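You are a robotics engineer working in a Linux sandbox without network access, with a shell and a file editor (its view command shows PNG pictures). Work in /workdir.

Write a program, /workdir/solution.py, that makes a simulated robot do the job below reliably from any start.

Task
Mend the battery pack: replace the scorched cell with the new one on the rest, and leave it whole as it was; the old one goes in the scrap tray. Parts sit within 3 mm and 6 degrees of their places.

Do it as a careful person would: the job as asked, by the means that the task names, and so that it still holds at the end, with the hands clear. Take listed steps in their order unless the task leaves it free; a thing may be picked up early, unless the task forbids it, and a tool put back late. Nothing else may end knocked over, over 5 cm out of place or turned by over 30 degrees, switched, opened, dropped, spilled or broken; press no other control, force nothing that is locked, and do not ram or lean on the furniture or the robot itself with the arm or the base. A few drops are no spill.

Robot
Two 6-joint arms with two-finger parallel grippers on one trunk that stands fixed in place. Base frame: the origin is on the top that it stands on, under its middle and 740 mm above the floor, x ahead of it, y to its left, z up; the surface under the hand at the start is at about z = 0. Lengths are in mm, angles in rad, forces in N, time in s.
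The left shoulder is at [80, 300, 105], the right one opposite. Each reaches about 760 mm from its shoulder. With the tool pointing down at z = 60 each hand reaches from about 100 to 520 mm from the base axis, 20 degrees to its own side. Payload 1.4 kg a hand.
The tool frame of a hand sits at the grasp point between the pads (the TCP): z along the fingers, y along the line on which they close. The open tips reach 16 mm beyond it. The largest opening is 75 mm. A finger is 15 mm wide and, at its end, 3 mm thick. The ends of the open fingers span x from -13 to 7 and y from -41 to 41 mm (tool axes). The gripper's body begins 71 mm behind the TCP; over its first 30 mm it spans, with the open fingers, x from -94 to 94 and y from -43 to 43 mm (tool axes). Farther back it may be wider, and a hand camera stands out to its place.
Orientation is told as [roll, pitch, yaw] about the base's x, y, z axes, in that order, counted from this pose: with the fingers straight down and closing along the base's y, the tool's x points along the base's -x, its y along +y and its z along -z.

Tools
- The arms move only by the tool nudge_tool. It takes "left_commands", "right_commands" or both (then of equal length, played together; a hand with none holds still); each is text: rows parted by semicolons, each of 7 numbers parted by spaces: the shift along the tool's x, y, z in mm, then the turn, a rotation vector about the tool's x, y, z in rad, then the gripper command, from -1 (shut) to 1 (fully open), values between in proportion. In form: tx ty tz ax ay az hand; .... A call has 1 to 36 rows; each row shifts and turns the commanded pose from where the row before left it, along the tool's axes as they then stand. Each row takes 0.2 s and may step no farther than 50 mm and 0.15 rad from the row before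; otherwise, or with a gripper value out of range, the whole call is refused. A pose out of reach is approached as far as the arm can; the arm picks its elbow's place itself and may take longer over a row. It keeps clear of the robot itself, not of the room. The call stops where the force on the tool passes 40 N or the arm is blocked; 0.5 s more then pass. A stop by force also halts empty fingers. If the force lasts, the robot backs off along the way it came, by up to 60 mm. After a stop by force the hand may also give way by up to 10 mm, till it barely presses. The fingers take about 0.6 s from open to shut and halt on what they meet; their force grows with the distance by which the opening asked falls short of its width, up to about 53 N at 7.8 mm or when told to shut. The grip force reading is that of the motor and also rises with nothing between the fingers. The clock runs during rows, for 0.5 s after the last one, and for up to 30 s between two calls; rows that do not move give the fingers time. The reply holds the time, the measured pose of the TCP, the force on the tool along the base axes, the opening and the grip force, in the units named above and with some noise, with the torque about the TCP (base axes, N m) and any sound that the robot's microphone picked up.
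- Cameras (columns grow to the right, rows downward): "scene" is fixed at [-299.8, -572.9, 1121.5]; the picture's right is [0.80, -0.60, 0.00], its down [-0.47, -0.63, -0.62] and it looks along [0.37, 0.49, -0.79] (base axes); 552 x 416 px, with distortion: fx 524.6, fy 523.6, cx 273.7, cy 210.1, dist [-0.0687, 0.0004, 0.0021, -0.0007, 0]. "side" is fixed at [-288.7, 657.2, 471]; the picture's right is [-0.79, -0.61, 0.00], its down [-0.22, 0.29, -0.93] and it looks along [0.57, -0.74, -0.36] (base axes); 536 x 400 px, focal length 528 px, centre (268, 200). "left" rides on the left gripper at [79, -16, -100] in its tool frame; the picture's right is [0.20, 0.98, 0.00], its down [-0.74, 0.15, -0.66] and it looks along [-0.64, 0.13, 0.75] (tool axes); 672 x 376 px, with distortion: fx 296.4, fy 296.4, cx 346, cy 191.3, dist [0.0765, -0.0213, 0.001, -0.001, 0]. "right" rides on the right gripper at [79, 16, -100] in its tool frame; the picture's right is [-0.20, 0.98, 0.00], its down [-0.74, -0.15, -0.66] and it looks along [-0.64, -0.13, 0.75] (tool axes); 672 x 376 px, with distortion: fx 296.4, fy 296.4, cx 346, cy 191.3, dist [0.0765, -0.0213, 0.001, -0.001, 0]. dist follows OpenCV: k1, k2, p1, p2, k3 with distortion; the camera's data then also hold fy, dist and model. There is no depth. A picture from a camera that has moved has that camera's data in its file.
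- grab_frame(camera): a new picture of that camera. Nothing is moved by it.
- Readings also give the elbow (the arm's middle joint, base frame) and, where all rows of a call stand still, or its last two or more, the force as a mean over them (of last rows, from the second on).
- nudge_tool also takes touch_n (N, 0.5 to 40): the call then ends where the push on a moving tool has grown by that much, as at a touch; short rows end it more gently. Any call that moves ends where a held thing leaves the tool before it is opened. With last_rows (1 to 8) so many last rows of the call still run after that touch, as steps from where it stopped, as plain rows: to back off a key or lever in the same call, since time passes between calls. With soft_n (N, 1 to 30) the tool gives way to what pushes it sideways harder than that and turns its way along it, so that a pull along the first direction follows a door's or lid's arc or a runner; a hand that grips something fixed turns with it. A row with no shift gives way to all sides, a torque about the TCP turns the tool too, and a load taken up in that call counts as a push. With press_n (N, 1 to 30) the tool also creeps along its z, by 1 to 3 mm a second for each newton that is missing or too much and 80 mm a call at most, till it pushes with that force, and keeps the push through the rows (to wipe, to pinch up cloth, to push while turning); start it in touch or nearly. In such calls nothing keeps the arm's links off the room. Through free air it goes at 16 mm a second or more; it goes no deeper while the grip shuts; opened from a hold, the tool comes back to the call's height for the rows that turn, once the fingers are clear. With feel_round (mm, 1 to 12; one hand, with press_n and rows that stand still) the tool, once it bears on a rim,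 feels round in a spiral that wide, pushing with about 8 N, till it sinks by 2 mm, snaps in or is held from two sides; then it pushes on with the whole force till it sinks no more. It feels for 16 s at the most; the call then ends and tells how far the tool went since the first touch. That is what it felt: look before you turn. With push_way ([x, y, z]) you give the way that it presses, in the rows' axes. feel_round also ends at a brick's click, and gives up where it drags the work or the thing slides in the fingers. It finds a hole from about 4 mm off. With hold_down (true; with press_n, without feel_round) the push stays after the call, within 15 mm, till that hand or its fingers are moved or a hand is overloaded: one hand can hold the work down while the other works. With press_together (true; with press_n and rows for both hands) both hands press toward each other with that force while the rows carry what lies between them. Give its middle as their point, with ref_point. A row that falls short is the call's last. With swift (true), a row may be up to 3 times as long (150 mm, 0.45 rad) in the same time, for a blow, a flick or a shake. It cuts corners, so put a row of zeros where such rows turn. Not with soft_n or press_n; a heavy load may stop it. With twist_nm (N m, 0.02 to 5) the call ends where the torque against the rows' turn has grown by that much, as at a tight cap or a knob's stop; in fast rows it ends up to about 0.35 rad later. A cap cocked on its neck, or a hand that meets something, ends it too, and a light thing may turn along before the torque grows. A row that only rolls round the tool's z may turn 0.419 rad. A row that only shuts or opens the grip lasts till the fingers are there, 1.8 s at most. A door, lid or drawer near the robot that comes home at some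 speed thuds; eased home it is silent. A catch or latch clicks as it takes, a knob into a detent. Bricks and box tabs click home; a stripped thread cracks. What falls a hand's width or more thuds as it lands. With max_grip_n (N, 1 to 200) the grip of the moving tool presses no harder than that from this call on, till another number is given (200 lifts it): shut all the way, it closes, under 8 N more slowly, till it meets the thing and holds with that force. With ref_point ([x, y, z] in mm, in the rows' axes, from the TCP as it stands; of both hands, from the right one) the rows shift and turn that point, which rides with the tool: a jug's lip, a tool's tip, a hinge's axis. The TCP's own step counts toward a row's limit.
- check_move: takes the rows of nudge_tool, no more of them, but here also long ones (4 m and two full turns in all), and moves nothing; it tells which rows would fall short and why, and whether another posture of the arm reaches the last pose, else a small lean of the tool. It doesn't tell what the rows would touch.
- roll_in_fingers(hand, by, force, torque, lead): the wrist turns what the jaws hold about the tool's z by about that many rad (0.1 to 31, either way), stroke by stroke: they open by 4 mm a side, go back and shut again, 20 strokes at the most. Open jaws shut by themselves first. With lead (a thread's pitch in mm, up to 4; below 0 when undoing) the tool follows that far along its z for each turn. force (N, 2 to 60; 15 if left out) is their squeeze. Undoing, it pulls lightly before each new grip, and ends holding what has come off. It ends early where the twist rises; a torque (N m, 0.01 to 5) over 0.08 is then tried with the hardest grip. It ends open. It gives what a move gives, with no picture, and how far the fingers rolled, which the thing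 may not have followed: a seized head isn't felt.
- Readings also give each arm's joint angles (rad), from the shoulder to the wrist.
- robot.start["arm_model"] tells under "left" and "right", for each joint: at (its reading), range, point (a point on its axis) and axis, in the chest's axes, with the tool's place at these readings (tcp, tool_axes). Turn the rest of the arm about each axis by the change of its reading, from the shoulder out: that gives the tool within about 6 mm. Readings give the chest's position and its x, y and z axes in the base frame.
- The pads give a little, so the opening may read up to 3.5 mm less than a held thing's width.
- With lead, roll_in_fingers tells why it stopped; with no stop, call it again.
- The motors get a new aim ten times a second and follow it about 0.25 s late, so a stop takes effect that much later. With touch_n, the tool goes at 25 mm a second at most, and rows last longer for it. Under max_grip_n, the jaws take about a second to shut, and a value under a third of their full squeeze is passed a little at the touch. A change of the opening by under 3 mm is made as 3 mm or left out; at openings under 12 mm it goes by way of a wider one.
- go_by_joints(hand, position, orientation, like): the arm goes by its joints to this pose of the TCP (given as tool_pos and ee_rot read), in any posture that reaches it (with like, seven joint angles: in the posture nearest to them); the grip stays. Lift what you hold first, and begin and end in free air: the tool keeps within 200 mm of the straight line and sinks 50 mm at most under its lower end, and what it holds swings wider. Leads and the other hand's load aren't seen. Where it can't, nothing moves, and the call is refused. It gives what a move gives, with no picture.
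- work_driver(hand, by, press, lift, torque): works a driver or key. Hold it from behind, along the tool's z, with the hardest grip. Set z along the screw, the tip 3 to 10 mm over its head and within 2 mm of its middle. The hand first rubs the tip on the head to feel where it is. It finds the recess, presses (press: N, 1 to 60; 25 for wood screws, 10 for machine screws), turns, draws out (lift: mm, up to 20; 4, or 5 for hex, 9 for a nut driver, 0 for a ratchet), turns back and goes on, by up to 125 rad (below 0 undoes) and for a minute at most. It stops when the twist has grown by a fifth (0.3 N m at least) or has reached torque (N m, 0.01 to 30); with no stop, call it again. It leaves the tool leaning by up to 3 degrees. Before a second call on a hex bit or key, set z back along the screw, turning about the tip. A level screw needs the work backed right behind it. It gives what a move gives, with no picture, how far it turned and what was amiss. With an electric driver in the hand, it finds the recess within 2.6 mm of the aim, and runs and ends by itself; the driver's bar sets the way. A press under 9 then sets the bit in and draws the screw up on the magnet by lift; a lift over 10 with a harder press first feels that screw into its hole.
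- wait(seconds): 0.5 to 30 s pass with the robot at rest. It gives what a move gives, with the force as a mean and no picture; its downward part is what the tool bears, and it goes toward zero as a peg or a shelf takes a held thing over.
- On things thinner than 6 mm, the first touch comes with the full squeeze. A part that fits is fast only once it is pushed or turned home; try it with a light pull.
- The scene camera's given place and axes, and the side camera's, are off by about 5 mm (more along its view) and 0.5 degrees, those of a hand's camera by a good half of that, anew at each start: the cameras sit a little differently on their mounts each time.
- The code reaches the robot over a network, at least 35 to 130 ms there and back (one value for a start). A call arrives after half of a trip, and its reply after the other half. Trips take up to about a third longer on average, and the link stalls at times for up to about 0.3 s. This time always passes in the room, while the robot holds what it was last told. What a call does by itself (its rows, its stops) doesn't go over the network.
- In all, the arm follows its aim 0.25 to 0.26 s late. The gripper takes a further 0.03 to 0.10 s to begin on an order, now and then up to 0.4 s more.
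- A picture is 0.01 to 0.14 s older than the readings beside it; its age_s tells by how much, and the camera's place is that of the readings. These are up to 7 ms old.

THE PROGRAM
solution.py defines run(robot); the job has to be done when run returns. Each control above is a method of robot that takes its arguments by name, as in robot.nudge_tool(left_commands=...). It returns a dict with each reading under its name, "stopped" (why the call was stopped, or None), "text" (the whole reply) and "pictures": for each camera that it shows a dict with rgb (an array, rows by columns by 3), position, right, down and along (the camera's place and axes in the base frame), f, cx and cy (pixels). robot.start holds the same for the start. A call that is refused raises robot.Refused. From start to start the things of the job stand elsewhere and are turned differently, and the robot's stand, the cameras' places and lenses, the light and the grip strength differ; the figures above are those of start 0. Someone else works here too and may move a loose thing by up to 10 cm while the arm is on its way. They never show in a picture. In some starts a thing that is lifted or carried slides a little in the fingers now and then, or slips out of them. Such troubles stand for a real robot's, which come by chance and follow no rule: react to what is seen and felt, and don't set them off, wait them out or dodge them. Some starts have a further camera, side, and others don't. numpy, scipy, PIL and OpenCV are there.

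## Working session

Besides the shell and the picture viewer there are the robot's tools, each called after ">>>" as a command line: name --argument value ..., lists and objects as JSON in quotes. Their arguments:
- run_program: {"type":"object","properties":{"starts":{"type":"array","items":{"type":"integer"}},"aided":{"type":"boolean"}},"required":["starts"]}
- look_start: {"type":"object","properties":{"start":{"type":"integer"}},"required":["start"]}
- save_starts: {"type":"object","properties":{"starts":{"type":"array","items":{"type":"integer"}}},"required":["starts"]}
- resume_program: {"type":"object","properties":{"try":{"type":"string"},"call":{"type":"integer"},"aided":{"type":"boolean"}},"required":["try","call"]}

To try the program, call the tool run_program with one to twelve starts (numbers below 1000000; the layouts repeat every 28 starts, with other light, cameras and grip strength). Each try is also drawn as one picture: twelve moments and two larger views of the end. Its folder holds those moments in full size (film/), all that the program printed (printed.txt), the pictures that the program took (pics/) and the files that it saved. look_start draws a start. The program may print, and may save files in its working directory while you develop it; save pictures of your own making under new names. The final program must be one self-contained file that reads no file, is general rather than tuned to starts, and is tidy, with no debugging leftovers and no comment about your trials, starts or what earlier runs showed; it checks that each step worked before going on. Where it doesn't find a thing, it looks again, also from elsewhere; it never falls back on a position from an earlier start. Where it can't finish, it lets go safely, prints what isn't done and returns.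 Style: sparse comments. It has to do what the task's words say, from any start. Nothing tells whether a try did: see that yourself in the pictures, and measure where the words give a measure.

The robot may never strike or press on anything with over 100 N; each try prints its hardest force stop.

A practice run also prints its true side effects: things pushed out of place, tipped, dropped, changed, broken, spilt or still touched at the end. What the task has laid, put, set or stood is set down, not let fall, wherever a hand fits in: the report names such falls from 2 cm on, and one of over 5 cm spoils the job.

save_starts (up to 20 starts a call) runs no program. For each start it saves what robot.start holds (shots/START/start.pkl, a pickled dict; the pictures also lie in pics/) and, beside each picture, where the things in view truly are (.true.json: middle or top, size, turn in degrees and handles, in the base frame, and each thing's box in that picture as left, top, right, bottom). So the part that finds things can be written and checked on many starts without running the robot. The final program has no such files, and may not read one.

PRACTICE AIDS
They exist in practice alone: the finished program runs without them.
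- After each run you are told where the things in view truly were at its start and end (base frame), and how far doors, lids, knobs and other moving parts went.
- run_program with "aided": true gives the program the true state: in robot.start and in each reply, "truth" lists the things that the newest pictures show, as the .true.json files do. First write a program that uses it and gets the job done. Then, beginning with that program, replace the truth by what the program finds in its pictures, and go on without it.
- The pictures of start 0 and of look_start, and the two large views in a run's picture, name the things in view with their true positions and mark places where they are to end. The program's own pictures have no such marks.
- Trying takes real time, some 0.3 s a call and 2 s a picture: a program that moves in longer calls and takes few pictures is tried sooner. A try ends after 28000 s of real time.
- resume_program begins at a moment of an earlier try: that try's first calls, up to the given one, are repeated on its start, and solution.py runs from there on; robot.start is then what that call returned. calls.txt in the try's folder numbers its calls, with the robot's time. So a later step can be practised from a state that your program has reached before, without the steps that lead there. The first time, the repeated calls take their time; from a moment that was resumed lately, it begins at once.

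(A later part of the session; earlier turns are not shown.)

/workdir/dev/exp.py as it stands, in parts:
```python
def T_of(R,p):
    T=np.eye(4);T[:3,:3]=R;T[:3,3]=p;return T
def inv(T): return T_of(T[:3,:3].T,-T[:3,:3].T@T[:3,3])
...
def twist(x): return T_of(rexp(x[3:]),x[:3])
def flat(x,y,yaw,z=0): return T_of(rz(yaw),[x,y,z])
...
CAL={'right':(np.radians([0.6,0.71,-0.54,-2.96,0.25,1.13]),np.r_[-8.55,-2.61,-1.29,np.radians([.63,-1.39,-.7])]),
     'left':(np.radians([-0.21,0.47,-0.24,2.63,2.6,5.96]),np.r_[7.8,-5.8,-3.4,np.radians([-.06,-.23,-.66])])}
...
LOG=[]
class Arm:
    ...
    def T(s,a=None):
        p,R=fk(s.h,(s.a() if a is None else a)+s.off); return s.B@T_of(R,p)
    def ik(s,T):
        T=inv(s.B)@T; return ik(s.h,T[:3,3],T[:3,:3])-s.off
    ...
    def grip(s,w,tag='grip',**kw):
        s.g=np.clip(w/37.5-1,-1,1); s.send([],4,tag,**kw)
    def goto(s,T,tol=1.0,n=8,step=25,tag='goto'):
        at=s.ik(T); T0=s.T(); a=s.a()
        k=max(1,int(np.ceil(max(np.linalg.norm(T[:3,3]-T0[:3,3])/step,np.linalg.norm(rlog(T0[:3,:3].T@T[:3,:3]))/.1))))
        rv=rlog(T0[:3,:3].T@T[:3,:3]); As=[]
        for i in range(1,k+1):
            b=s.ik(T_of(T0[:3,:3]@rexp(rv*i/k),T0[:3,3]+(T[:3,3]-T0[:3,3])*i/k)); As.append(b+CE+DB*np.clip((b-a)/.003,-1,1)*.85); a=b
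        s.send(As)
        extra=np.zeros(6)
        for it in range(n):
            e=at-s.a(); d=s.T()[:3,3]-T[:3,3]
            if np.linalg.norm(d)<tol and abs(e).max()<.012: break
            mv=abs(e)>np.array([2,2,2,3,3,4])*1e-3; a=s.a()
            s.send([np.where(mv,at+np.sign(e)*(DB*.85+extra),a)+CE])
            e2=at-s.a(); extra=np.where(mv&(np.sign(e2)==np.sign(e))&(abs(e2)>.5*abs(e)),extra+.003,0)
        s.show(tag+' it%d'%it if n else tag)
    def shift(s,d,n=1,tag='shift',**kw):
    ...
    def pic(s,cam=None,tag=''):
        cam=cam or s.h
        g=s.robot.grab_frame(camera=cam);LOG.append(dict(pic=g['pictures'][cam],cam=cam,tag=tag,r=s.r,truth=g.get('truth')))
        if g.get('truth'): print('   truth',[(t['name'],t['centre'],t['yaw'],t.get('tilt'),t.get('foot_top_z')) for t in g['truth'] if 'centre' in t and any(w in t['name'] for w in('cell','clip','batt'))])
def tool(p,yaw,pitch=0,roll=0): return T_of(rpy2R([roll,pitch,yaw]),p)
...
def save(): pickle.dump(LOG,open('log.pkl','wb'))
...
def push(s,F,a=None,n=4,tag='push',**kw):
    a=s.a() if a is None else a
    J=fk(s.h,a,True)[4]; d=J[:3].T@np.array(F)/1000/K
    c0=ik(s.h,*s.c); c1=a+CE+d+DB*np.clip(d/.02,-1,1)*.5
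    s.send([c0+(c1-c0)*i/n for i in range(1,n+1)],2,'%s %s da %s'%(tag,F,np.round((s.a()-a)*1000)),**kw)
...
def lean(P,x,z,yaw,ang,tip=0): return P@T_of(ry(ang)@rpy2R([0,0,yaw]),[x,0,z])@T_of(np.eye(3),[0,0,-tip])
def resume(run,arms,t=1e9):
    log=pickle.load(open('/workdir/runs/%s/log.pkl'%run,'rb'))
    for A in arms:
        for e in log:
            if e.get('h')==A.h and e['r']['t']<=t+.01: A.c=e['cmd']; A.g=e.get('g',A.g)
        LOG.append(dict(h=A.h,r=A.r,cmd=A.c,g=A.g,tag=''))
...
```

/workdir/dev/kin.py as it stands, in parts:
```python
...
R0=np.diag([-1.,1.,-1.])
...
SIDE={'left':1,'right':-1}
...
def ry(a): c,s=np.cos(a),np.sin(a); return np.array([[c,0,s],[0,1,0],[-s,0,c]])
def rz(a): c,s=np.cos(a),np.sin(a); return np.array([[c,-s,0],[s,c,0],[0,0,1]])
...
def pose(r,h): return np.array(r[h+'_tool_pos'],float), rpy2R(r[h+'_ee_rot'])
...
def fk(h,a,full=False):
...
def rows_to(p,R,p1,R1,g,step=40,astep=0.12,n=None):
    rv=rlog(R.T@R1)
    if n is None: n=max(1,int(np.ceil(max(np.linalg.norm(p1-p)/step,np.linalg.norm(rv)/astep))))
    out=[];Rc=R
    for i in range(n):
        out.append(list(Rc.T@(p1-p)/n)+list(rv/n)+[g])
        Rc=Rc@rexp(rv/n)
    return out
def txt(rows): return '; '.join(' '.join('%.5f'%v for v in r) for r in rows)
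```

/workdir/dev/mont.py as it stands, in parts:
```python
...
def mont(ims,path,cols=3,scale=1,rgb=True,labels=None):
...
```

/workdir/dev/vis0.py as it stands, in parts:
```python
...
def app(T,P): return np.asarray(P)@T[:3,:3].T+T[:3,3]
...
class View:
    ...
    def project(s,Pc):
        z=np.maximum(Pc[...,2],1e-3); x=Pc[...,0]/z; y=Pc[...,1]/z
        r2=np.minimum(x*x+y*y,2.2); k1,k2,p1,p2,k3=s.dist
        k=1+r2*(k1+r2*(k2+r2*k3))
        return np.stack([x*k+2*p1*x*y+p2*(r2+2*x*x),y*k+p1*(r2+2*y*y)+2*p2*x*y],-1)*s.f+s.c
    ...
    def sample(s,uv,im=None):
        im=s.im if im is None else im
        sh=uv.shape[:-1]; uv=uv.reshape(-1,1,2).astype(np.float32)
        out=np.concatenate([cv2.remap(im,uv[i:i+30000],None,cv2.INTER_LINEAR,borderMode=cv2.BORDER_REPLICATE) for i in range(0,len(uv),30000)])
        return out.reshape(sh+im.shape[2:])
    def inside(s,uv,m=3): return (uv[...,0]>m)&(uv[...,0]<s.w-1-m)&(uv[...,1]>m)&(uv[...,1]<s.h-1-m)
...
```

```bash
cd /workdir; head -c 3200 runs/019_start1/printed.txt | cut -c1-400
```

```text
REL  [ 1.6 -2.7 12.7] [-0.1 -0.1  0.2] [-0.5, 0.8, -1.1] 33.3
10 right feel t 136.8 None tcp [214.1 -20.4  35.7] cmd-read [ 4.5 -2.3 10.2] F [3.2, -4.5, 5.2] w 33.3 58.3 ['the right tool went since the first touch: [-1.4, 3.2, -4.5]']
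REL  [-2.7 -0.9  4.6] [ 2.1 -0.6  0.7] [3.2, -4.5, 5.2] 33.3
   truth [('battery shell', [221.0, -15.0, 8.0], -33.0, 0, [0.0, 16.0]), ('battery lid', [216.0, -21.0, 20.0], -34.0, 2, [6.0, 34.0]), ('lid clip', [262.0, -135.0, 13.0], -35.0, 0, [0.0, 26.0])]
12 right grip t 138.5 None tcp [209.3 -16.9  34. ] cmd-read [ 9.1 -5.5 11.8] F [-0.3, -1.7, 0.9] w 50.3 0.2 []
   truth [('battery shell', [221.0, -15.0, 8.0], -33.0, 0, [0.0, 16.0]), ('battery lid', [216.0, -21.0, 20.0], -34.0, 2, [6.0, 34.0]), ('lid clip', [262.0, -135.0, 13.0], -35.0, 0, [0.0, 26.0])]
17 right goto it1 t 144.5 None tcp [285.4 -63.8  20.2] cmd-read [ 0.3 -2.5 -7. ] F [-0.9, 0.8, 1.8] w 50.3 0.0 []
18 right grip t 146.1 None tcp [285.7 -63.7  20.1] cmd-read [ 0.1 -2.4 -6.9] F [-1.4, 0.3, 2.4] w 33.0 58.8 []
   truth [('battery shell', [221.0, -15.0, 8.0], -33.0, 0, [0.0, 16.0]), ('battery lid', [216.0, -20.0, 19.0], -33.0, 2, [6.0, 33.0]), ('lid clip', [262.0, -135.0, 13.0], -35.0, 0, [0.0, 26.0])]
20 right grip t 147.8 None tcp [285.4 -63.9  19.8] cmd-read [ 0.2 -2.4 -6.8] F [-1.3, 0.0, 0.7] w 50.0 0.0 []
   truth [('battery shell', [221.0, -15.0, 8.0], -33.0, 0, [0.0, 16.0]), ('battery lid', [217.0, -21.0, 17.0], -33.0, 5, [6.0, 27.0]), ('lid clip', [262.0, -135.0, 13.0], -35.0, 0, [0.0, 26.0])]
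23 right goto t 149.1 None tcp [285.9 -63.9  60.2] cmd-read [ 0.6  1.  11.5] F [-0.4, 1.0, -2.3] w 50.0 0.1 []
24 right grip t 150.7 None tcp [284.4 -64.7  60.4] cmd-read [ 1.8  2.  10.9] F [0.7, 0.7, -1.4] w 60.2 0.0 []
26 right goto t 152.1 None tcp [ 261.8 -135.2   60.1] cmd-read [ 1.6 -2.5  1.4] F [3.0, 2.6, 0.5] w 60.2 0.0 []
29 right goto it1 t 154.7 None tcp [ 261.  -134.6   23.8] cmd-read [ 3.3  1.2 -4. ] F [-2.2, -0.2, 0.8] w 60.2 0.1 []
30 right grip t 156.3 None tcp [ 261.4 -134.4   23.8] cmd-read [ 2.9  1.1 -3.9] F [-1.6, -1.2, 2.2] w 40.1 59.0 []
   truth [('battery shell', [221.0, -15.0, 8.0], -33.0, 0, [0.0, 16.0]), ('battery lid', [217.0, -21.0, 17.0], -33.0, 5, [6.0, 27.0]), ('lid clip', [262.0, -136.0, 13.0], -35.0, 0, [0.0, 26.0])]
33 right goto t 157.9 None tcp [ 261.2 -134.8   53.7] cmd-read [ 3.2  0.5 10.6] F [-0.1, -0.2, -2.4] w 40.1 58.9 []
40 right goto it4 t 164.3 None tcp [307.  -76.4  53.2] cmd-read [-1.2 -0.6 -6.4] F [-0.5, -0.1, 0.6] w 40.1 58.6 []
   truth [('battery shell', [221.0, -15.0, 8.0], -33.0, 0, [0.0, 16.0]), ('battery lid', [217.0, -21.0, 17.0], -33.0, 5, [6.0, 27.0]), ('lid clip', [309.0, -78.0, 41.0], -33.0, 1, [28.0, 54.0])]
43 right goto t 165.8 None tcp [304.8 -77.4  46.6] cmd-read [-0.7  1.5 -8. ] F [0.8, 0.4, 1.9] w 40.1 59.2 []
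44 right push [0, 0, -3] da [0. 0. 0. 0. 0. 0.] t 167.2 None tcp [305.  -78.   46.2] cmd-read [ 1.3 -2.1 -7.3] F [0.8, 0.5, 1.5] w 40.1 58.9 []
[104.4  -0.1  46.2   1. ]
45 right push [0, 0, -6] da [-0.  0.  1. -1. -3. -0.] t 168.6 None tcp [306.4 -79.   41.4] cmd-read [  0.7  -3.7 -10.7] F [0.0, -0.6, 2.2] w 40.1 59.3 []
[106.2  -0.2  41.4   1. ]
46 right push [0, 0, -10] da [
```

```bash
cd /workdir; grep " 164\.[0-9]" runs/019_start1/calls.txt; cat > dev/e12.py <<'E'
def run(robot):
    L,R=Arm(robot,'left'),Arm(robot,'right')
    resume('019_start1',(L,R),164.3)
    P=flat(217.5,-20.7,np.radians(-33))
    try:
        for x in (104.5,107,102):
            R.goto(lean(P,x-1,40,0,0),.6,n=3,step=5)
            R.goto(lean(P,x-1,33,0,0),n=0,step=3);print(inv(P)@R.T()[:,3]);R.pic()
            for z in (29,26):
                R.goto(lean(P,x-1,z,0,0),n=0,step=3);print(inv(P)@R.T()[:,3])
            a=R.ik(lean(P,x-1,26,0,0))
            for f in (4,8,12,16,20,26): 
                R.push([0,0,-f],a,2); print(inv(P)@R.T()[:,3])
                if 'heard' in R.r['text']: break
            R.pic()
            if 'heard' in R.r['text']: break
    finally: save()
E
cat dev/kin.py dev/exp.py dev/e12.py > solution.py; sed -i "s/any(w in t\['name'\] for w in('cell','clip','batt'))/('lid' in t['name'] and t['centre'][1]<0)/; s/tag+' it%d'%it if n else tag/tag+' it%d'%it if n and tag else tag/" solution.py
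```

```text
100 164.3 s nudge_tool
101 164.4 s grab_frame
```

>>> resume_program --try "runs/019_start1" --call 100 --aided true

```text
start 1: the program ran to its end; ended at 214 s after 44 calls; force stops 0; side effects: pack clip1 is still touched; picture: runs/020_start1/film.png
truly, at the start (base frame, mm): battery shell middle [221.0, -15.0, 8.0], turned -35.0 degrees; cell middle [72.0, 129.0, 9.0], turned 25.0 degrees; battery lid middle [217.0, -20.0, 15.0], turned -35.0 degrees; lid clip middle [132.0, 39.0, 15.0], turned -35.0 degrees; lid clip middle [303.0, -79.0, 15.0], turned -35.0 degrees; scrap tray top [286.0, -288.0, 4.0], turned -125.0 degrees; scrap tray middle [286.0, -288.0, 14.0], turned -125.0 degrees; rest middle [270.0, 260.0, 7.0], turned -90.0 degrees; leaflet middle [523.0, -34.0, 133.0], turned -89.0 degrees; orange keycap middle [231.0, 522.0, 12.0], turned -90.0 degrees; switch plate middle [350.0, 580.0, 16.0], turned -90.0 degrees; thumb nut middle [290.0, 580.0, 12.0], turned 0.0 degrees; keycap board middle [265.0, 580.0, 7.0], turned -90.0 degrees; red keycap middle [173.0, 522.0, 12.0], turned -90.0 degrees; purple keycap middle [231.0, 580.0, 12.0], turned -90.0 degrees; blue keycap middle [173.0, 580.0, 12.0], turned -90.0 degrees
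truly, at the end (base frame, mm): battery shell middle [220.0, -16.0, 8.0], turned -33.0 degrees; cell middle [72.0, 129.0, 9.0], turned 25.0 degrees; battery lid middle [217.0, -22.0, 15.0], turned -33.0 degrees; lid clip middle [210.0, 84.0, 13.0], turned -35.0 degrees; lid clip middle [304.0, -78.0, 15.0], turned -33.0 degrees; scrap tray top [286.0, -288.0, 4.0], turned -125.0 degrees; rest middle [270.0, 260.0, 7.0], turned -90.0 degrees; scrap tray middle [286.0, -288.0, 14.0], turned -125.0 degrees; leaflet middle [523.0, -34.0, 133.0], turned -89.0 degrees; red keycap middle [173.0, 522.0, 12.0], turned -90.0 degrees; orange keycap middle [231.0, 522.0, 12.0], turned -90.0 degrees; blue keycap middle [173.0, 580.0, 12.0], turned -90.0 degrees; purple keycap middle [231.0, 580.0, 12.0], turned -90.0 degrees; keycap board middle [265.0, 580.0, 7.0], turned -90.0 degrees; thumb nut middle [290.0, 580.0, 12.0], turned 0.0 degrees; switch plate middle [350.0, 580.0, 16.0], turned -90.0 degrees
] cmd-read [  0.7 -10.3 -27.3] F [-1.2, -1.0, 13.9] w 40.1 58.5 []
[107.    0.1  26.    1. ]
37 right push [0, 0, -16] da [ 1. -6.  7. -9. -8.  3.] t 195.5 None tcp [307.1 -79.2  25.6] cmd-read [  0.7 -13.2 -34.6] F [0.2, 0.7, 17.0] w 40.1 58.9 []
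[107.   -0.2  25.6   1. ]
38 right push [0, 0, -20] da [  2.  -6.   7.  -9. -10.   4.] t 196.9 None tcp [307.1 -79.3  25.2] cmd-read [  0.7 -16.3 -41.8] F [-1.1, -0.1, 21.7] w 40.1 58.5 []
[107.1  -0.4  25.2   1. ]
39 right push [0, 0, -26] da [  2.  -5.   8.  -9. -10.   3.] t 198.3 None tcp [306.3 -80.1  23.7] cmd-read [  1.2 -20.5 -51.2] F [-0.8, 0.0, 26.7] w 40.1 59.1 []
[106.8  -1.4  23.7   1. ]
   truth [('battery lid', [217.0, -21.0, 15.0], -33.0, 0, [6.0, 25.0]), ('lid clip', [307.0, -79.0, 14.0], -33.0, 0, [1.0, 27.0])]
45 right goto it2 t 203.2 None tcp [304.1 -75.1  40.8] cmd-read [4.4 3.2 5.2] F [-0.6, -2.0, -2.0] w 40.1 58.9 []
47 right goto t 204.6 None tcp [302.9 -76.8  33.9] cmd-read [-2.3  0.9 -7.3] F [1.2, 0.8, 1.8] w 40.1 58.5 []
[102.2  -0.5  33.9   1. ]
   truth [('battery lid', [217.0, -21.0, 15.0], -33.0, 0, [6.0, 25.0]), ('lid clip', [304.0, -78.0, 22.0], -33.0, 0, [9.0, 35.0])]
50 right goto t 205.9 None tcp [302.2 -76.2  30.8] cmd-read [-1.9  1.  -9.1] F [-0.1, -1.3, 2.0] w 40.1 58.5 []
[101.2  -0.4  30.8   1. ]
52 right goto t 207.1 None tcp [302.7 -76.   29.9] cmd-read [ 0.7  2.6 -8.6] F [-0.7, -1.6, 3.7] w 40.1 59.3 []
[101.6   0.1  29.9   1. ]
53 right push [0, 0, -4] da [ -1. -12.  -1.   3.  -1.  -1.] t 208.4 None tcp [303.7 -76.7  28. ] cmd-read [ -0.   -2.8 -12. ] F [0.0, -0.3, 6.2] w 40.1 58.9 []
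[102.8  -0.   28.    1. ]
54 right push [0, 0, -8] da [-2. -6. -1. -0. -5. -3.] t 209.8 None tcp [303.7 -77.   27.5] cmd-read [ -0.5  -6.5 -21.1] F [1.1, 0.2, 11.2] w 40.1 58.4 []
[102.9  -0.3  27.5   1. ]
55 right push [0, 0, -12] da [-2. -5. -0. -0. -8. -2.] t 211.2 None tcp [303.5 -77.1  27.1] cmd-read [ -0.   -9.5 -28.5] F [0.4, -0.9, 14.2] w 40.1 58.9 []
[102.9  -0.4  27.1   1. ]
56 right push [0, 0, -16] da [-2. -5.  1. -1. -8. -1.] t 212.6 None tcp [304.1 -77.7  26.7] cmd-read [ -0.3 -12.2 -35.6] F [0.8, 0.6, 19.8] w 40.1 58.9 []
[103.7  -0.6  26.7   1. ]
57 right push [0, 0, -20] da [ -3.  -5.   2.  -3. -10.  -1.] t 214.0 None tcp [303.3 -77.   25.6] cmd-read [  0.4 -16.  -41.7] F [0.2, -1.2, 21.5] w 40.1 58.5 ['heard: snap']
[102.6  -0.5  25.6   1. ]
   truth [('battery lid', [217.0, -22.0, 15.0], -33.0, 0, [6.0, 25.0]), ('lid clip', [304.0, -78.0, 15.0], -33.0, 0, [2.0, 28.0])]
```

```bash
cd /workdir; head -36 runs/020_start1/printed.txt | cut -c1-170
```

```text
7 right goto it2 t 168.7 None tcp [305.1 -77.7  41.2] cmd-read [ 1.7  1.3 -2.1] F [-4.2, -3.1, -1.0] w 40.1 59.0 []
9 right goto t 170.1 None tcp [304.4 -77.7  35.1] cmd-read [-2.1  0.3 -9.9] F [0.0, 0.2, 2.5] w 40.1 59.4 []
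[103.9  -0.5  35.1   1. ]
   truth [('battery lid', [217.0, -21.0, 15.0], -33.0, 0, [6.0, 25.0]), ('lid clip', [306.0, -80.0, 23.0], -33.0, 1, [10.0, 36.0])]
12 right goto t 171.6 None tcp [305.7 -76.4  33.2] cmd-read [-0.4  0.8 -9.4] F [0.3, 0.2, 1.2] w 40.1 59.2 []
[104.3   1.3  33.2   1. ]
14 right goto t 173.0 None tcp [305.1 -77.4  28.2] cmd-read [-2.7 -0.7 -9.8] F [-1.4, -0.9, 3.8] w 40.1 59.0 []
[104.3   0.2  28.2   1. ]
15 right push [0, 0, -4] da [ -2. -10.   4.  -5.  -1.  -1.] t 174.4 None tcp [305.4 -77.7  28. ] cmd-read [  0.4  -3.5 -12.1] F [-1.3, -1.3, 4.2] w 40.1 59.2 []
[104.8   0.1  28.    1. ]
16 right push [0, 0, -8] da [-1. -9.  3. -4. -4. -1.] t 175.8 None tcp [305.2 -77.7  27.3] cmd-read [  0.1  -7.3 -21.3] F [-0.4, -0.4, 8.9] w 40.1 59.4 []
[104.6  -0.   27.3   1. ]
17 right push [0, 0, -12] da [-0. -9.  5. -6. -6. -1.] t 177.2 None tcp [305.9 -78.2  27.2] cmd-read [ -0.1  -9.8 -28.8] F [0.0, -0.8, 13.6] w 40.1 59.4 []
[105.4  -0.1  27.2   1. ]
18 right push [0, 0, -16] da [-2. -9.  6. -8. -8. -1.] t 178.6 None tcp [305.8 -77.8  27. ] cmd-read [  0.  -13.4 -36. ] F [-1.3, -1.2, 17.7] w 40.1 58.9 []
[105.2   0.2  27.    1. ]
19 right push [0, 0, -20] da [-0. -8.  5. -8. -9.  0.] t 179.9 None tcp [306.6 -78.4  25.4] cmd-read [ -0.7 -16.  -41.6] F [-0.1, -0.5, 21.9] w 40.1 58.5 []
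[106.2   0.2  25.4   1. ]
20 right push [0, 0, -26] da [ -2.  -4.   5. -11. -11.  -0.] t 181.3 None tcp [305.6 -78.9  23.7] cmd-read [ -0.2 -20.5 -50.9] F [-1.1, 0.7, 26.8] w 40.1 58.6 []
[105.6  -0.8  23.7   1. ]
   truth [('battery lid', [217.0, -21.0, 15.0], -33.0, 1, [6.0, 25.0]), ('lid clip', [307.0, -79.0, 14.0], -33.0, 1, [1.0, 28.0])]
26 right goto it2 t 186.2 None tcp [305.1 -78.5  38.6] cmd-read [3.  1.3 6.4] F [-1.2, -1.1, -2.0] w 40.1 59.5 []
28 right goto t 187.4 None tcp [305.9 -78.3  33.7] cmd-read [-0.8 -1.2 -7.6] F [0.8, -0.6, 1.6] w 40.1 59.0 []
[105.6  -0.2  33.7   1. ]
   truth [('battery lid', [217.0, -21.0, 15.0], -33.0, 0, [6.0, 25.0]), ('lid clip', [306.0, -80.0, 22.0], -33.0, 0, [9.0, 35.0])]
31 right goto t 188.7 None tcp [306.  -78.1  29.9] cmd-read [-1.7 -1.7 -8.7] F [-1.2, -1.0, 1.8] w 40.1 58.1 []
[105.5   0.1  29.9   1. ]
33 right goto t 189.9 None tcp [306.5 -77.8  29.1] cmd-read [-0.9 -0.9 -9.7] F [-0.1, 0.0, 1.1] w 40.1 59.3 []
[105.8   0.6  29.1   1. ]
34 right push [0, 0, -4] da [  2. -10.   0.   1.  -1.   3.] t 191.3 None tcp [306.9 -78.5  26.6] cmd-read [  1.1  -3.7 -10.8] F [-0.2, -0.3, 3.9] w 40.1 58.5 []
[106.4   0.2  26.6   1. ]
35 right push [0, 0, -8] da [ 2. -8.  7. -8. -6.  3.] t 192.7 None tcp [306.9 -78.9  25.9] cmd-read [  0.6  -7.3 -20. ] F [0.9, -0.4, 10.4] w 40.1 58.7 []
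[106.7  -0.1  25.9   1. ]
36 right push [0, 0, -12] da [ 2. -6.  8. -8. -7.  3.] t 194.1 None tcp [307.3 -78.9  26. ] cmd-read [  0.7 -10.3 -27.3] F [-1.2, -1.0, 13.9] w 40.1 58.5 []
[107.    0.1  26.    1. ]
37 right push [0, 0, -16] da [ 1. -6.  7. -9. -8.  3.] t 195.5 None tcp [307.1 -79.2  25.6] cmd-read [  0.7 -13.2 -34.6] F [0.2, 0.7, 17.0] w 40.1 58.9 []
```

```bash
cd /workdir; cat dev/mont.py; python3 - <<'E'
import sys,pickle,cv2,numpy as np; sys.path.insert(0,'dev')
from mont import *
S=[pickle.load(open(f'shots/{s}/start.pkl','rb')) for s in range(28)]
mont([cv2.resize(s['pictures']['scene']['rgb'],(224,168),interpolation=cv2.INTER_AREA) for s in S],'v/a.png',6,1,labels=[str(i) for i in range(28)])
for i,s in enumerate(S):
    p=s['pictures']['scene'];print(i,np.round(p['position']),round(p['f']),p['rgb'].shape[:2],end=' | ' if i%3<2 else '\n')
E
```

```text
import cv2,numpy as np
def mont(ims,path,cols=3,scale=1,rgb=True,labels=None):
    ims=[(im[:,:,::-1] if rgb else im).copy() for im in ims]
    H=max(i.shape[0] for i in ims);W=max(i.shape[1] for i in ims)
    ims=[cv2.copyMakeBorder(i,0,H-i.shape[0],0,W-i.shape[1],0) for i in ims]
    if scale!=1: ims=[cv2.resize(i,None,fx=scale,fy=scale,interpolation=cv2.INTER_CUBIC if scale>1 else cv2.INTER_AREA) for i in ims]
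    for k,i in enumerate(ims): cv2.putText(i,str(labels[k] if labels else k),(5,18),0,0.55,(0,0,255),2)
    while len(ims)%cols: ims.append(ims[0]*0)
    cv2.imwrite(path,np.vstack([np.hstack(ims[i:i+cols]) for i in range(0,len(ims),cols)]))
0 [-300. -573. 1122.] 525 (416, 552) | 1 [-365.  525. 1118.] 525 (416, 552) | 2 [-310.  656.  943.] 525 (416, 552)
3 [-282. -176.  832.] 525 (416, 552) | 4 [-211. 1076. 1199.] 525 (416, 552) | 5 [-191.  110.  867.] 498 (416, 552)
6 [-92. 388. 787.] 525 (416, 552) | 7 [-383.   68.  670.] 499 (416, 552) | 8 [ 626. -706. 1022.] 525 (416, 552)
9 [-671.  171.  843.] 525 (416, 552) | 10 [-124.  291.  845.] 525 (416, 552) | 11 [  -2. 1024.  822.] 525 (416, 552)
12 [ -126. -1683.  1402.] 525 (416, 552) | 13 [-356.  232.  723.] 525 (416, 552) | 14 [-215.  237.  754.] 421 (416, 552)
15 [-129.  406.  815.] 525 (416, 552) | 16 [-331.  783.  828.] 525 (416, 552) | 17 [623. 288. 894.] 462 (416, 552)
18 [   50. -1065.   806.] 525 (416, 552) | 19 [ -88. -589. 1051.] 525 (416, 552) | 20 [134. 689. 647.] 525 (416, 552)
21 [1382.  375.  779.] 525 (416, 552) | 22 [ 385. -699.  854.] 525 (416, 552) | 23 [-204. -481.  757.] 525 (416, 552)
24 [-290.  383.  823.] 525 (416, 552) | 25 [-51. 858. 935.] 525 (416, 552) | 26 [ 36. 589. 898.] 498 (416, 552)
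27 [622. 447. 738.] 525 (416, 552) | 
```

View /workdir/v/a.png

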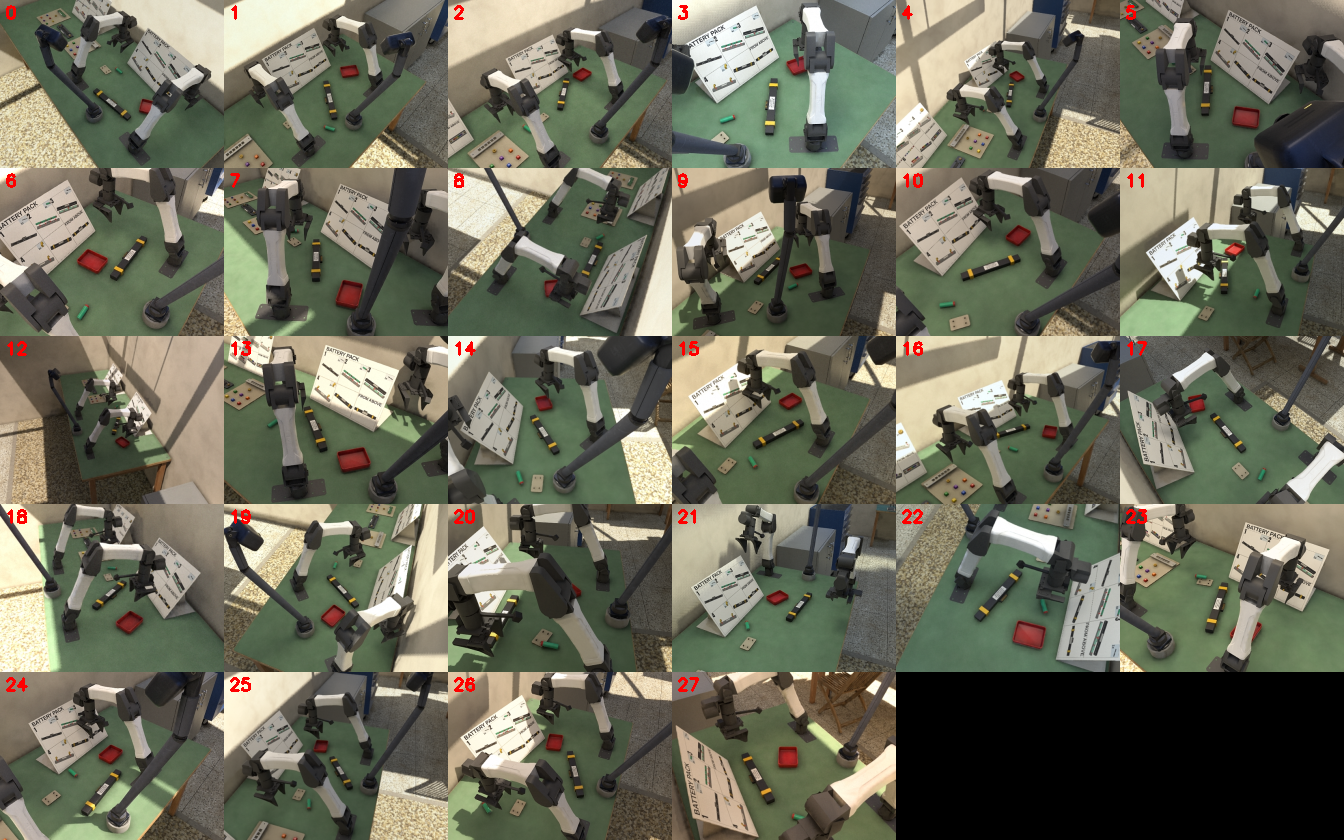

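```bash
cd /workdir; cat > dev/truth.py <<'E'
import json,glob,pickle
def truth(s):
    d={}
    for f in sorted(glob.glob(f'/workdir/shots/{s}/pics/*.true.json')):
        for t in json.load(open(f))['things']:
            if 'centre' in t and not any(abs(t['centre'][0]-u['centre'][0])+abs(t['centre'][1]-u['centre'][1])<3 for u in d.get(t['name'],[])): d.setdefault(t['name'],[]).append(t)
    return d
def start(s): return pickle.load(open(f'/workdir/shots/{s}/start.pkl','rb'))
E
python3 - <<'E'
import sys; sys.path.insert(0,'dev')
from vis0 import *; from truth import *; from mont import *
np.set_printoptions(precision=2,suppress=True,linewidth=200)
ims=[];lab=[]
for s in (7,11,13,18,24,27,16,12):
    S=start(s)
    for c in ('scene','left','right'):
        v=View(S['pictures'][c])
        X,Y=np.meshgrid(np.arange(750,-50,-4.),np.arange(600,-600,-4.),indexing='ij');P=np.stack([X,Y,0*X],-1)
        Pc=app(inv(v.T),P);uv=v.project(Pc);o=v.sample(uv)*(v.inside(uv)&(Pc[...,2]>20))[...,None]
        ims.append(np.clip(o,0,255).astype(np.uint8));lab.append('%d %s'%(s,c))
    print(s,View(S['pictures']['scene']).gain,v.gain)
mont(ims,'v/a.png',6,.74,labels=lab)
E
```

```text
7 [1.16 1.34 1.29] [1.59 1.82 1.76]
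11 [1.32 1.48 1.47] [1.34 1.5  1.54]
13 [1.13 1.32 1.3 ] [0.78 0.92 0.92]
18 [1.04 1.18 1.11] [1.19 1.37 1.3 ]
24 [1.02 1.19 1.14] [1.18 1.36 1.28]
27 [1.05 1.29 1.34] [1.14 1.26 1.19]
16 [1.15 1.31 1.31] [1.03 1.23 1.27]
12 [1.55 1.83 1.76] [1.48 1.71 1.66]
```

View /workdir/v/a.png

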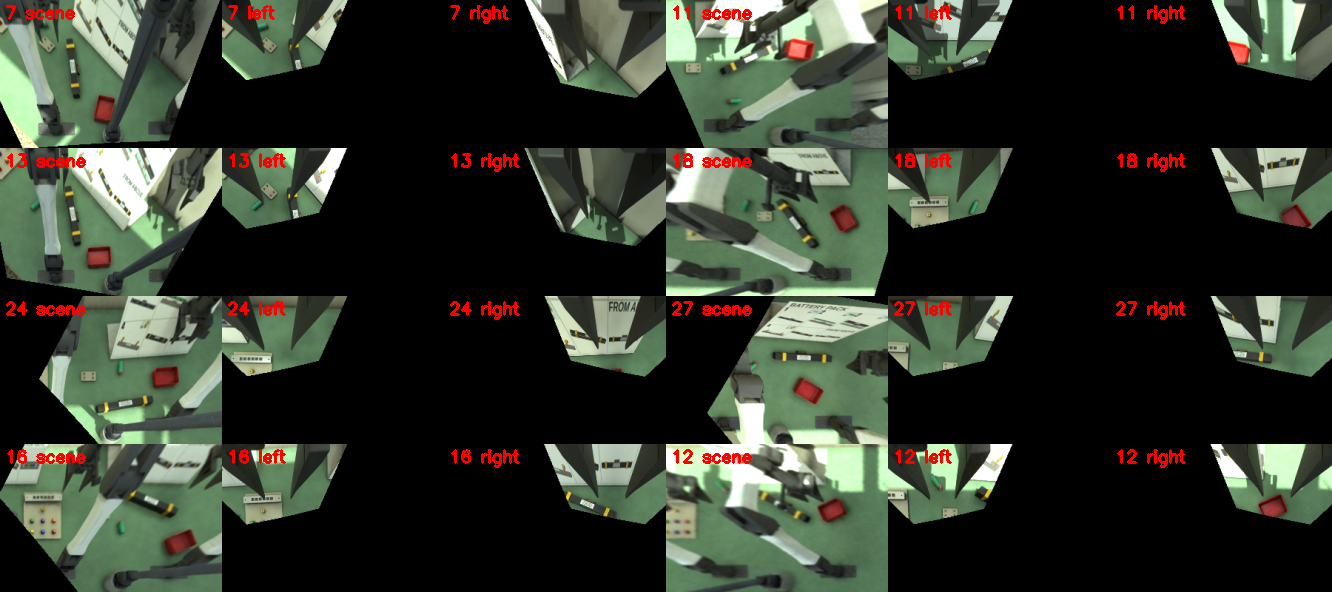

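```bash
cd /workdir; python3 - <<'E'
import sys; sys.path.insert(0,'dev')
from vis0 import *; from truth import *; from mont import *
np.set_printoptions(precision=2,suppress=True,linewidth=200)
ims=[]
for s,c in ((11,'scene'),(11,'right'),(13,'scene'),(27,'scene'),(12,'left'),(18,'scene'),(12,'scene'),(7,'right')):
    v=View(start(s)['pictures'][c]);im=cv2.GaussianBlur(v.rgb,(0,0),1).reshape(-1,3).astype(float)+1
    H=np.histogram2d(np.log(im[:,1]/im[:,0]),im[:,1],[240,330],[[-.3,.5],[0,257]])[0][::-1]
    o=np.zeros((240,330,3),np.uint8);o[...]=np.clip(np.log1p(H)*55,0,255)[...,None]
    for y in (-.1,0,.1,.2,.3): o[int((.5-y)/.8*240),::4]=(255,0,0) if y==0 else (0,128,255)
    ims.append(o)
mont(ims,'v/a.png',4,1)
E
```

```text
(no output)
```

View /workdir/v/a.png

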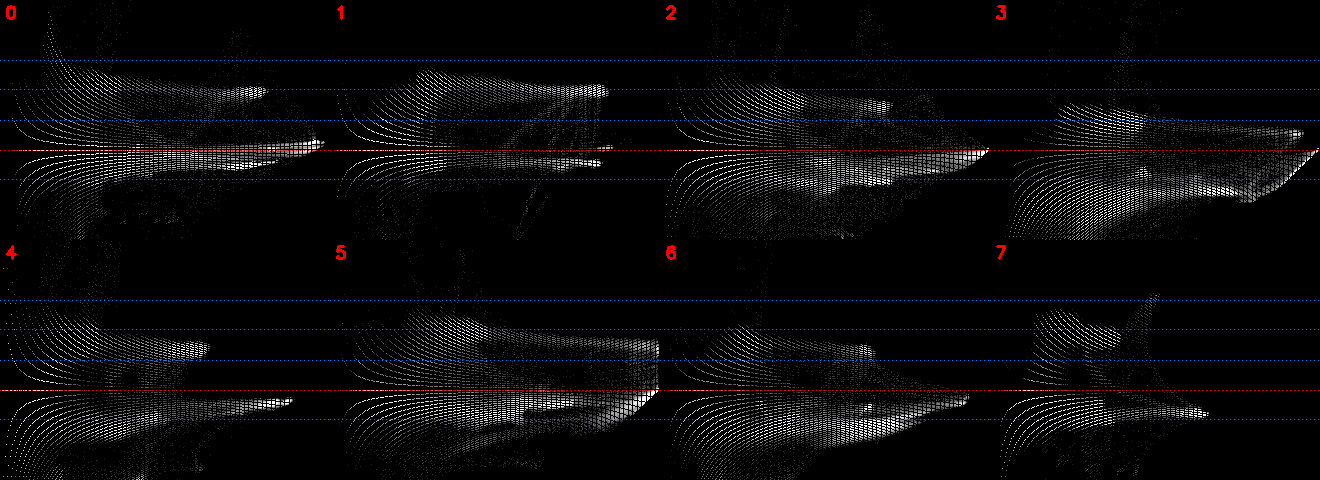

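```bash
cd /workdir; cat > dev/e13.py <<'E'
def run(robot):
    L,R=Arm(robot,'left'),Arm(robot,'right'); d=np.radians
    rng=np.random.default_rng(0); PR=[]
    lo=np.array([-2.5,-1.5,-1.5,-1.5,-1.5,-2.]);hi=np.array([2.5,2,1.45,1.5,1.5,2])
    def probe(A,O,centre,n):
        k=0
        while k<n:
            u=rng.normal(size=3)*[1,1,.25];u/=np.linalg.norm(u)
            Rr=rz(rng.uniform(-3.2,3.2))@ry(rng.uniform(0,.8))@rz(rng.uniform(-3.2,3.2))@R0
            c=np.array(centre)+rng.normal(size=3)*[25,25,15]
            ps=[c+u*s for s in np.linspace(280,42,35)]
            As=[ik(A.h,p,Rr) for p in ps]
            if any(a is None or (a<lo).any() or (a>hi).any() for a in As) or min(p[2] for p in ps)<-30: continue
            rows=rows_to(*A.c,ps[0],Rr,A.g,n=1)+[list(Rr.T@(ps[1]-ps[0]))+[0,0,0,A.g]]*34
            try: t=robot.check_move(**{A.h+'_commands':txt(rows)})['text']
            except robot.Refused as e: t='REFUSED '+str(e)
            PR.append(dict(h=A.h,As=As,other=O.a(),oc=ik(O.h,*O.c),w=(A.g,O.g),text=t,kind=centre));k+=1
    try:
        R.goto(tool([300,-400,150],0),n=0)
        L.goto(tool([250,220,130],0),n=0)
        probe(L,R,(0,0,30),40)
        L.goto(tool([300,300,130],0),n=0)
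        for yaw in (d(0),d(90),d(135)):
            R.goto(tool([270,-100,90],yaw),n=0)
            L.goto(tool([260,110,110],d(-85),-.6),n=0);L.r=L.r;L.pic();LOG[-1]['T']=(L.T(),R.T(),R.a()+R.off)
            probe(L,R,(270,-100,90),25)
            if yaw==0: R.grip(0);L.r=R.r;L.pic();LOG[-1]['T']=(L.T(),R.T(),R.a()+R.off)
        L.pic('side');LOG[-1]['T']=(L.T(),R.T(),R.a()+R.off)
    finally: save(); pickle.dump(PR,open('probe.pkl','wb'))
    for p in PR[:3]+PR[45:47]: print(p['text'][:500])
E
cat dev/kin.py dev/exp.py dev/e13.py > solution.py
```

```text
(no output)
```

>>> run_program --starts '[1]' --aided true

```text
start 1: the program ran to its end; ended at 35 s after 130 calls; force stops 0; side effects: none; picture: runs/021_start1/film.png
truly, at the start (base frame, mm): battery shell middle [221.0, -15.0, 8.0], turned -35.0 degrees; cell middle [72.0, 129.0, 9.0], turned 25.0 degrees; battery lid middle [217.0, -20.0, 15.0], turned -35.0 degrees; lid clip middle [132.0, 39.0, 15.0], turned -35.0 degrees; lid clip middle [303.0, -79.0, 15.0], turned -35.0 degrees; scrap tray top [286.0, -288.0, 4.0], turned -125.0 degrees; scrap tray middle [286.0, -288.0, 14.0], turned -125.0 degrees; rest middle [270.0, 260.0, 7.0], turned -90.0 degrees; leaflet middle [523.0, -34.0, 133.0], turned -89.0 degrees; orange keycap middle [231.0, 522.0, 12.0], turned -90.0 degrees; switch plate middle [350.0, 580.0, 16.0], turned -90.0 degrees; thumb nut middle [290.0, 580.0, 12.0], turned 0.0 degrees; keycap board middle [265.0, 580.0, 7.0], turned -90.0 degrees; red keycap middle [173.0, 522.0, 12.0], turned -90.0 degrees; purple keycap middle [231.0, 580.0, 12.0], turned -90.0 degrees; blue keycap middle [173.0, 580.0, 12.0], turned -90.0 degrees
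truly, at the end (base frame, mm): battery shell middle [221.0, -15.0, 8.0], turned -35.0 degrees; cell middle [72.0, 129.0, 9.0], turned 25.0 degrees; battery lid middle [217.0, -20.0, 15.0], turned -35.0 degrees; lid clip middle [132.0, 39.0, 15.0], turned -35.0 degrees; lid clip middle [303.0, -79.0, 15.0], turned -35.0 degrees; scrap tray top [286.0, -288.0, 4.0], turned -125.0 degrees; rest middle [270.0, 260.0, 7.0], turned -90.0 degrees; scrap tray middle [286.0, -288.0, 14.0], turned -125.0 degrees; leaflet middle [523.0, -34.0, 133.0], turned -89.0 degrees; orange keycap middle [231.0, 522.0, 12.0], turned -90.0 degrees; red keycap middle [173.0, 522.0, 12.0], turned -90.0 degrees
ruth [('battery shell', [221.0, -15.0, 8.0], -35.0, 0, [0.0, 16.0]), ('cell', [72.0, 129.0, 9.0], 25.0, 0, [0.0, 18.0]), ('battery lid', [217.0, -20.0, 15.0], -35.0, 0, [6.0, 25.0]), ('lid clip', [132.0, 39.0, 15.0], -35.0, 0, [2.0, 28.0]), ('lid clip', [303.0, -79.0, 15.0], -35.0, 0, [2.0, 28.0])]
20 right goto t 31.0 None tcp [ 270.2 -102.7   89.8] cmd-read [-2.8  3.6  2. ] F [2.9, 2.4, 1.2] w 0.0 44.5 []
22 left goto t 32.0 None tcp [260.2 110.5 110.1] cmd-read [1.5 0.6 0.5] F [2.3, -1.6, 0.4] w 75.1 0.1 []
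   truth [('battery shell', [221.0, -15.0, 8.0], -35.0, 0, [0.0, 16.0]), ('cell', [72.0, 129.0, 9.0], 25.0, 0, [0.0, 18.0]), ('battery lid', [217.0, -20.0, 15.0], -35.0, 0, [6.0, 25.0]), ('lid clip', [132.0, 39.0, 15.0], -35.0, 0, [2.0, 28.0]), ('lid clip', [303.0, -79.0, 15.0], -35.0, 0, [2.0, 28.0])]
   truth [('battery shell', [221.0, -15.0, 8.0], -35.0, 0, [0.0, 16.0]), ('cell', [72.0, 129.0, 9.0], 25.0, 0, [0.0, 18.0]), ('battery lid', [217.0, -20.0, 15.0], -35.0, 0, [6.0, 25.0]), ('lid clip', [132.0, 39.0, 15.0], -35.0, 0, [2.0, 28.0]), ('lid clip', [303.0, -79.0, 15.0], -35.0, 0, [2.0, 28.0])]
left hand would fall short: row 1, 2, 3, 4, 5, 6, 7, 8, 9, 10, 11, 12, 13, 14, 15, 16, 17, 18, 19, 20, 21, 22, 23, 24, 25, 26, 27, 28, 29, 30, 31, 32, 33, 34, 35 (row 1: the arm would meet the robot's body; short by 88.0 mm and 0.838 rad; no clear posture reaches the last pose from here)
left hand would fall short: row 1, 2, 3, 4, 5, 6, 7, 8, 9, 10, 11, 12, 13, 14, 15, 16, 17, 18, 19, 20, 21, 22, 23, 24, 25, 26, 27, 28, 29, 30, 31, 32, 33, 34, 35 (row 1: the arm would meet the robot's body; short by 336.0 mm and 0.716 rad; no clear posture reaches the last pose from here)
left hand would fall short: row 16, 17, 18, 19, 20, 21, 22, 23, 24, 25, 26, 27, 28, 29, 30, 31, 32, 33, 34, 35 (row 16: the arm would meet the robot's body; short by 4.0 mm and 0.0 rad; no clear posture reaches the last pose from here)
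left hand would fall short: row 1, 2, 3, 4, 5, 6, 7, 8, 9, 10, 11, 12, 13 (row 1: the arm would meet the robot's body; short by 146.0 mm and 0.192 rad; another posture of the arm reaches the last pose)
left hand would fall short: row 3, 4, 5, 6, 7, 8, 9, 10, 11, 12, 13, 14, 15, 16, 17, 18, 19, 20, 21, 22, 23, 24, 25, 26, 27, 28, 29, 30, 31, 32, 33, 34, 35 (row 3: the arm would meet the other arm; short by 8.0 mm and 0.0 rad; no clear posture reaches the last pose from here; it does with the tool turned by [-0.367, -0.157, -0.332] rad about the base axes)
```

```bash
cd /workdir; cat > dev/sph.py <<'E'
from kin import *
def hand_spheres(w,s):
    g=w/2
    S=[(x,sg*(g+y),z,r) for sg in (-1,1) for x,y,z,r in [(-3,1,11,7),(-6,3,-1,10),(-13,5,-18,13),(-23,7,-40,18),(-35,9,-62,24)]]
    S+=[(-44,0,-88,50),(-44,0,-128,36),(79,-16*s,-112,30),(30,-8*s,-118,20)]
    return np.array(S,float)
def spheres(h,a,w):
    p,R,P,A,J=fk(h,a,True);S=hand_spheres(w,SIDE[h]);C=S[:,:3]@R.T+p
    L=[(P[4],40),(P[3],42)]+[(P[3]+(P[2]-P[3])*t,38) for t in (.2,.4,.6,.8)]+[(P[2],48)]+[(P[2]+(P[1]-P[2])*t,38) for t in (.25,.5,.75,1)]
    return np.vstack([np.c_[C,S[:,3]],[np.r_[c,r] for c,r in L]])
E
python3 - <<'E'
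import sys; sys.path.insert(0,'dev')
from vis0 import *; from mont import *; from sph import *
exec(open('dev/exp.py').read())
log=pickle.load(open('runs/021_start1/log.pkl','rb'));P=[e for e in log if 'pic' in e];ims=[]
Bc=flat(217,-20,0); B=Bc@twist(CAL['right'][1])@inv(Bc)
for e in P[:4]:
    v=View(e['pic']);TL,TR,a=e['T'];M=inv(T_of(*pose(e['r'],'left')[::-1]))@v.T;Tc=TL@M
    im=(255*(v.rgb/255.)**.5).astype(np.uint8).copy()
    S=spheres('right',a,e['r']['right_gripper_width']);C=app(inv(Tc)@B,S[:,:3])
    for c,r in zip(C,S[:,3]):
        d=c/np.linalg.norm(c);u=np.cross(d,[0,1,0]);u/=np.linalg.norm(u);w=np.cross(d,u);t=np.linspace(0,6.28,40)[:,None]
        cv2.polylines(im,[v.project(c+r*(np.cos(t)*u+np.sin(t)*w)).astype(np.int32)],1,(255,0,255),1)
    ims.append(im)
mont(ims,'v/a.png',2,1)
E
```

```text
(no output)
```

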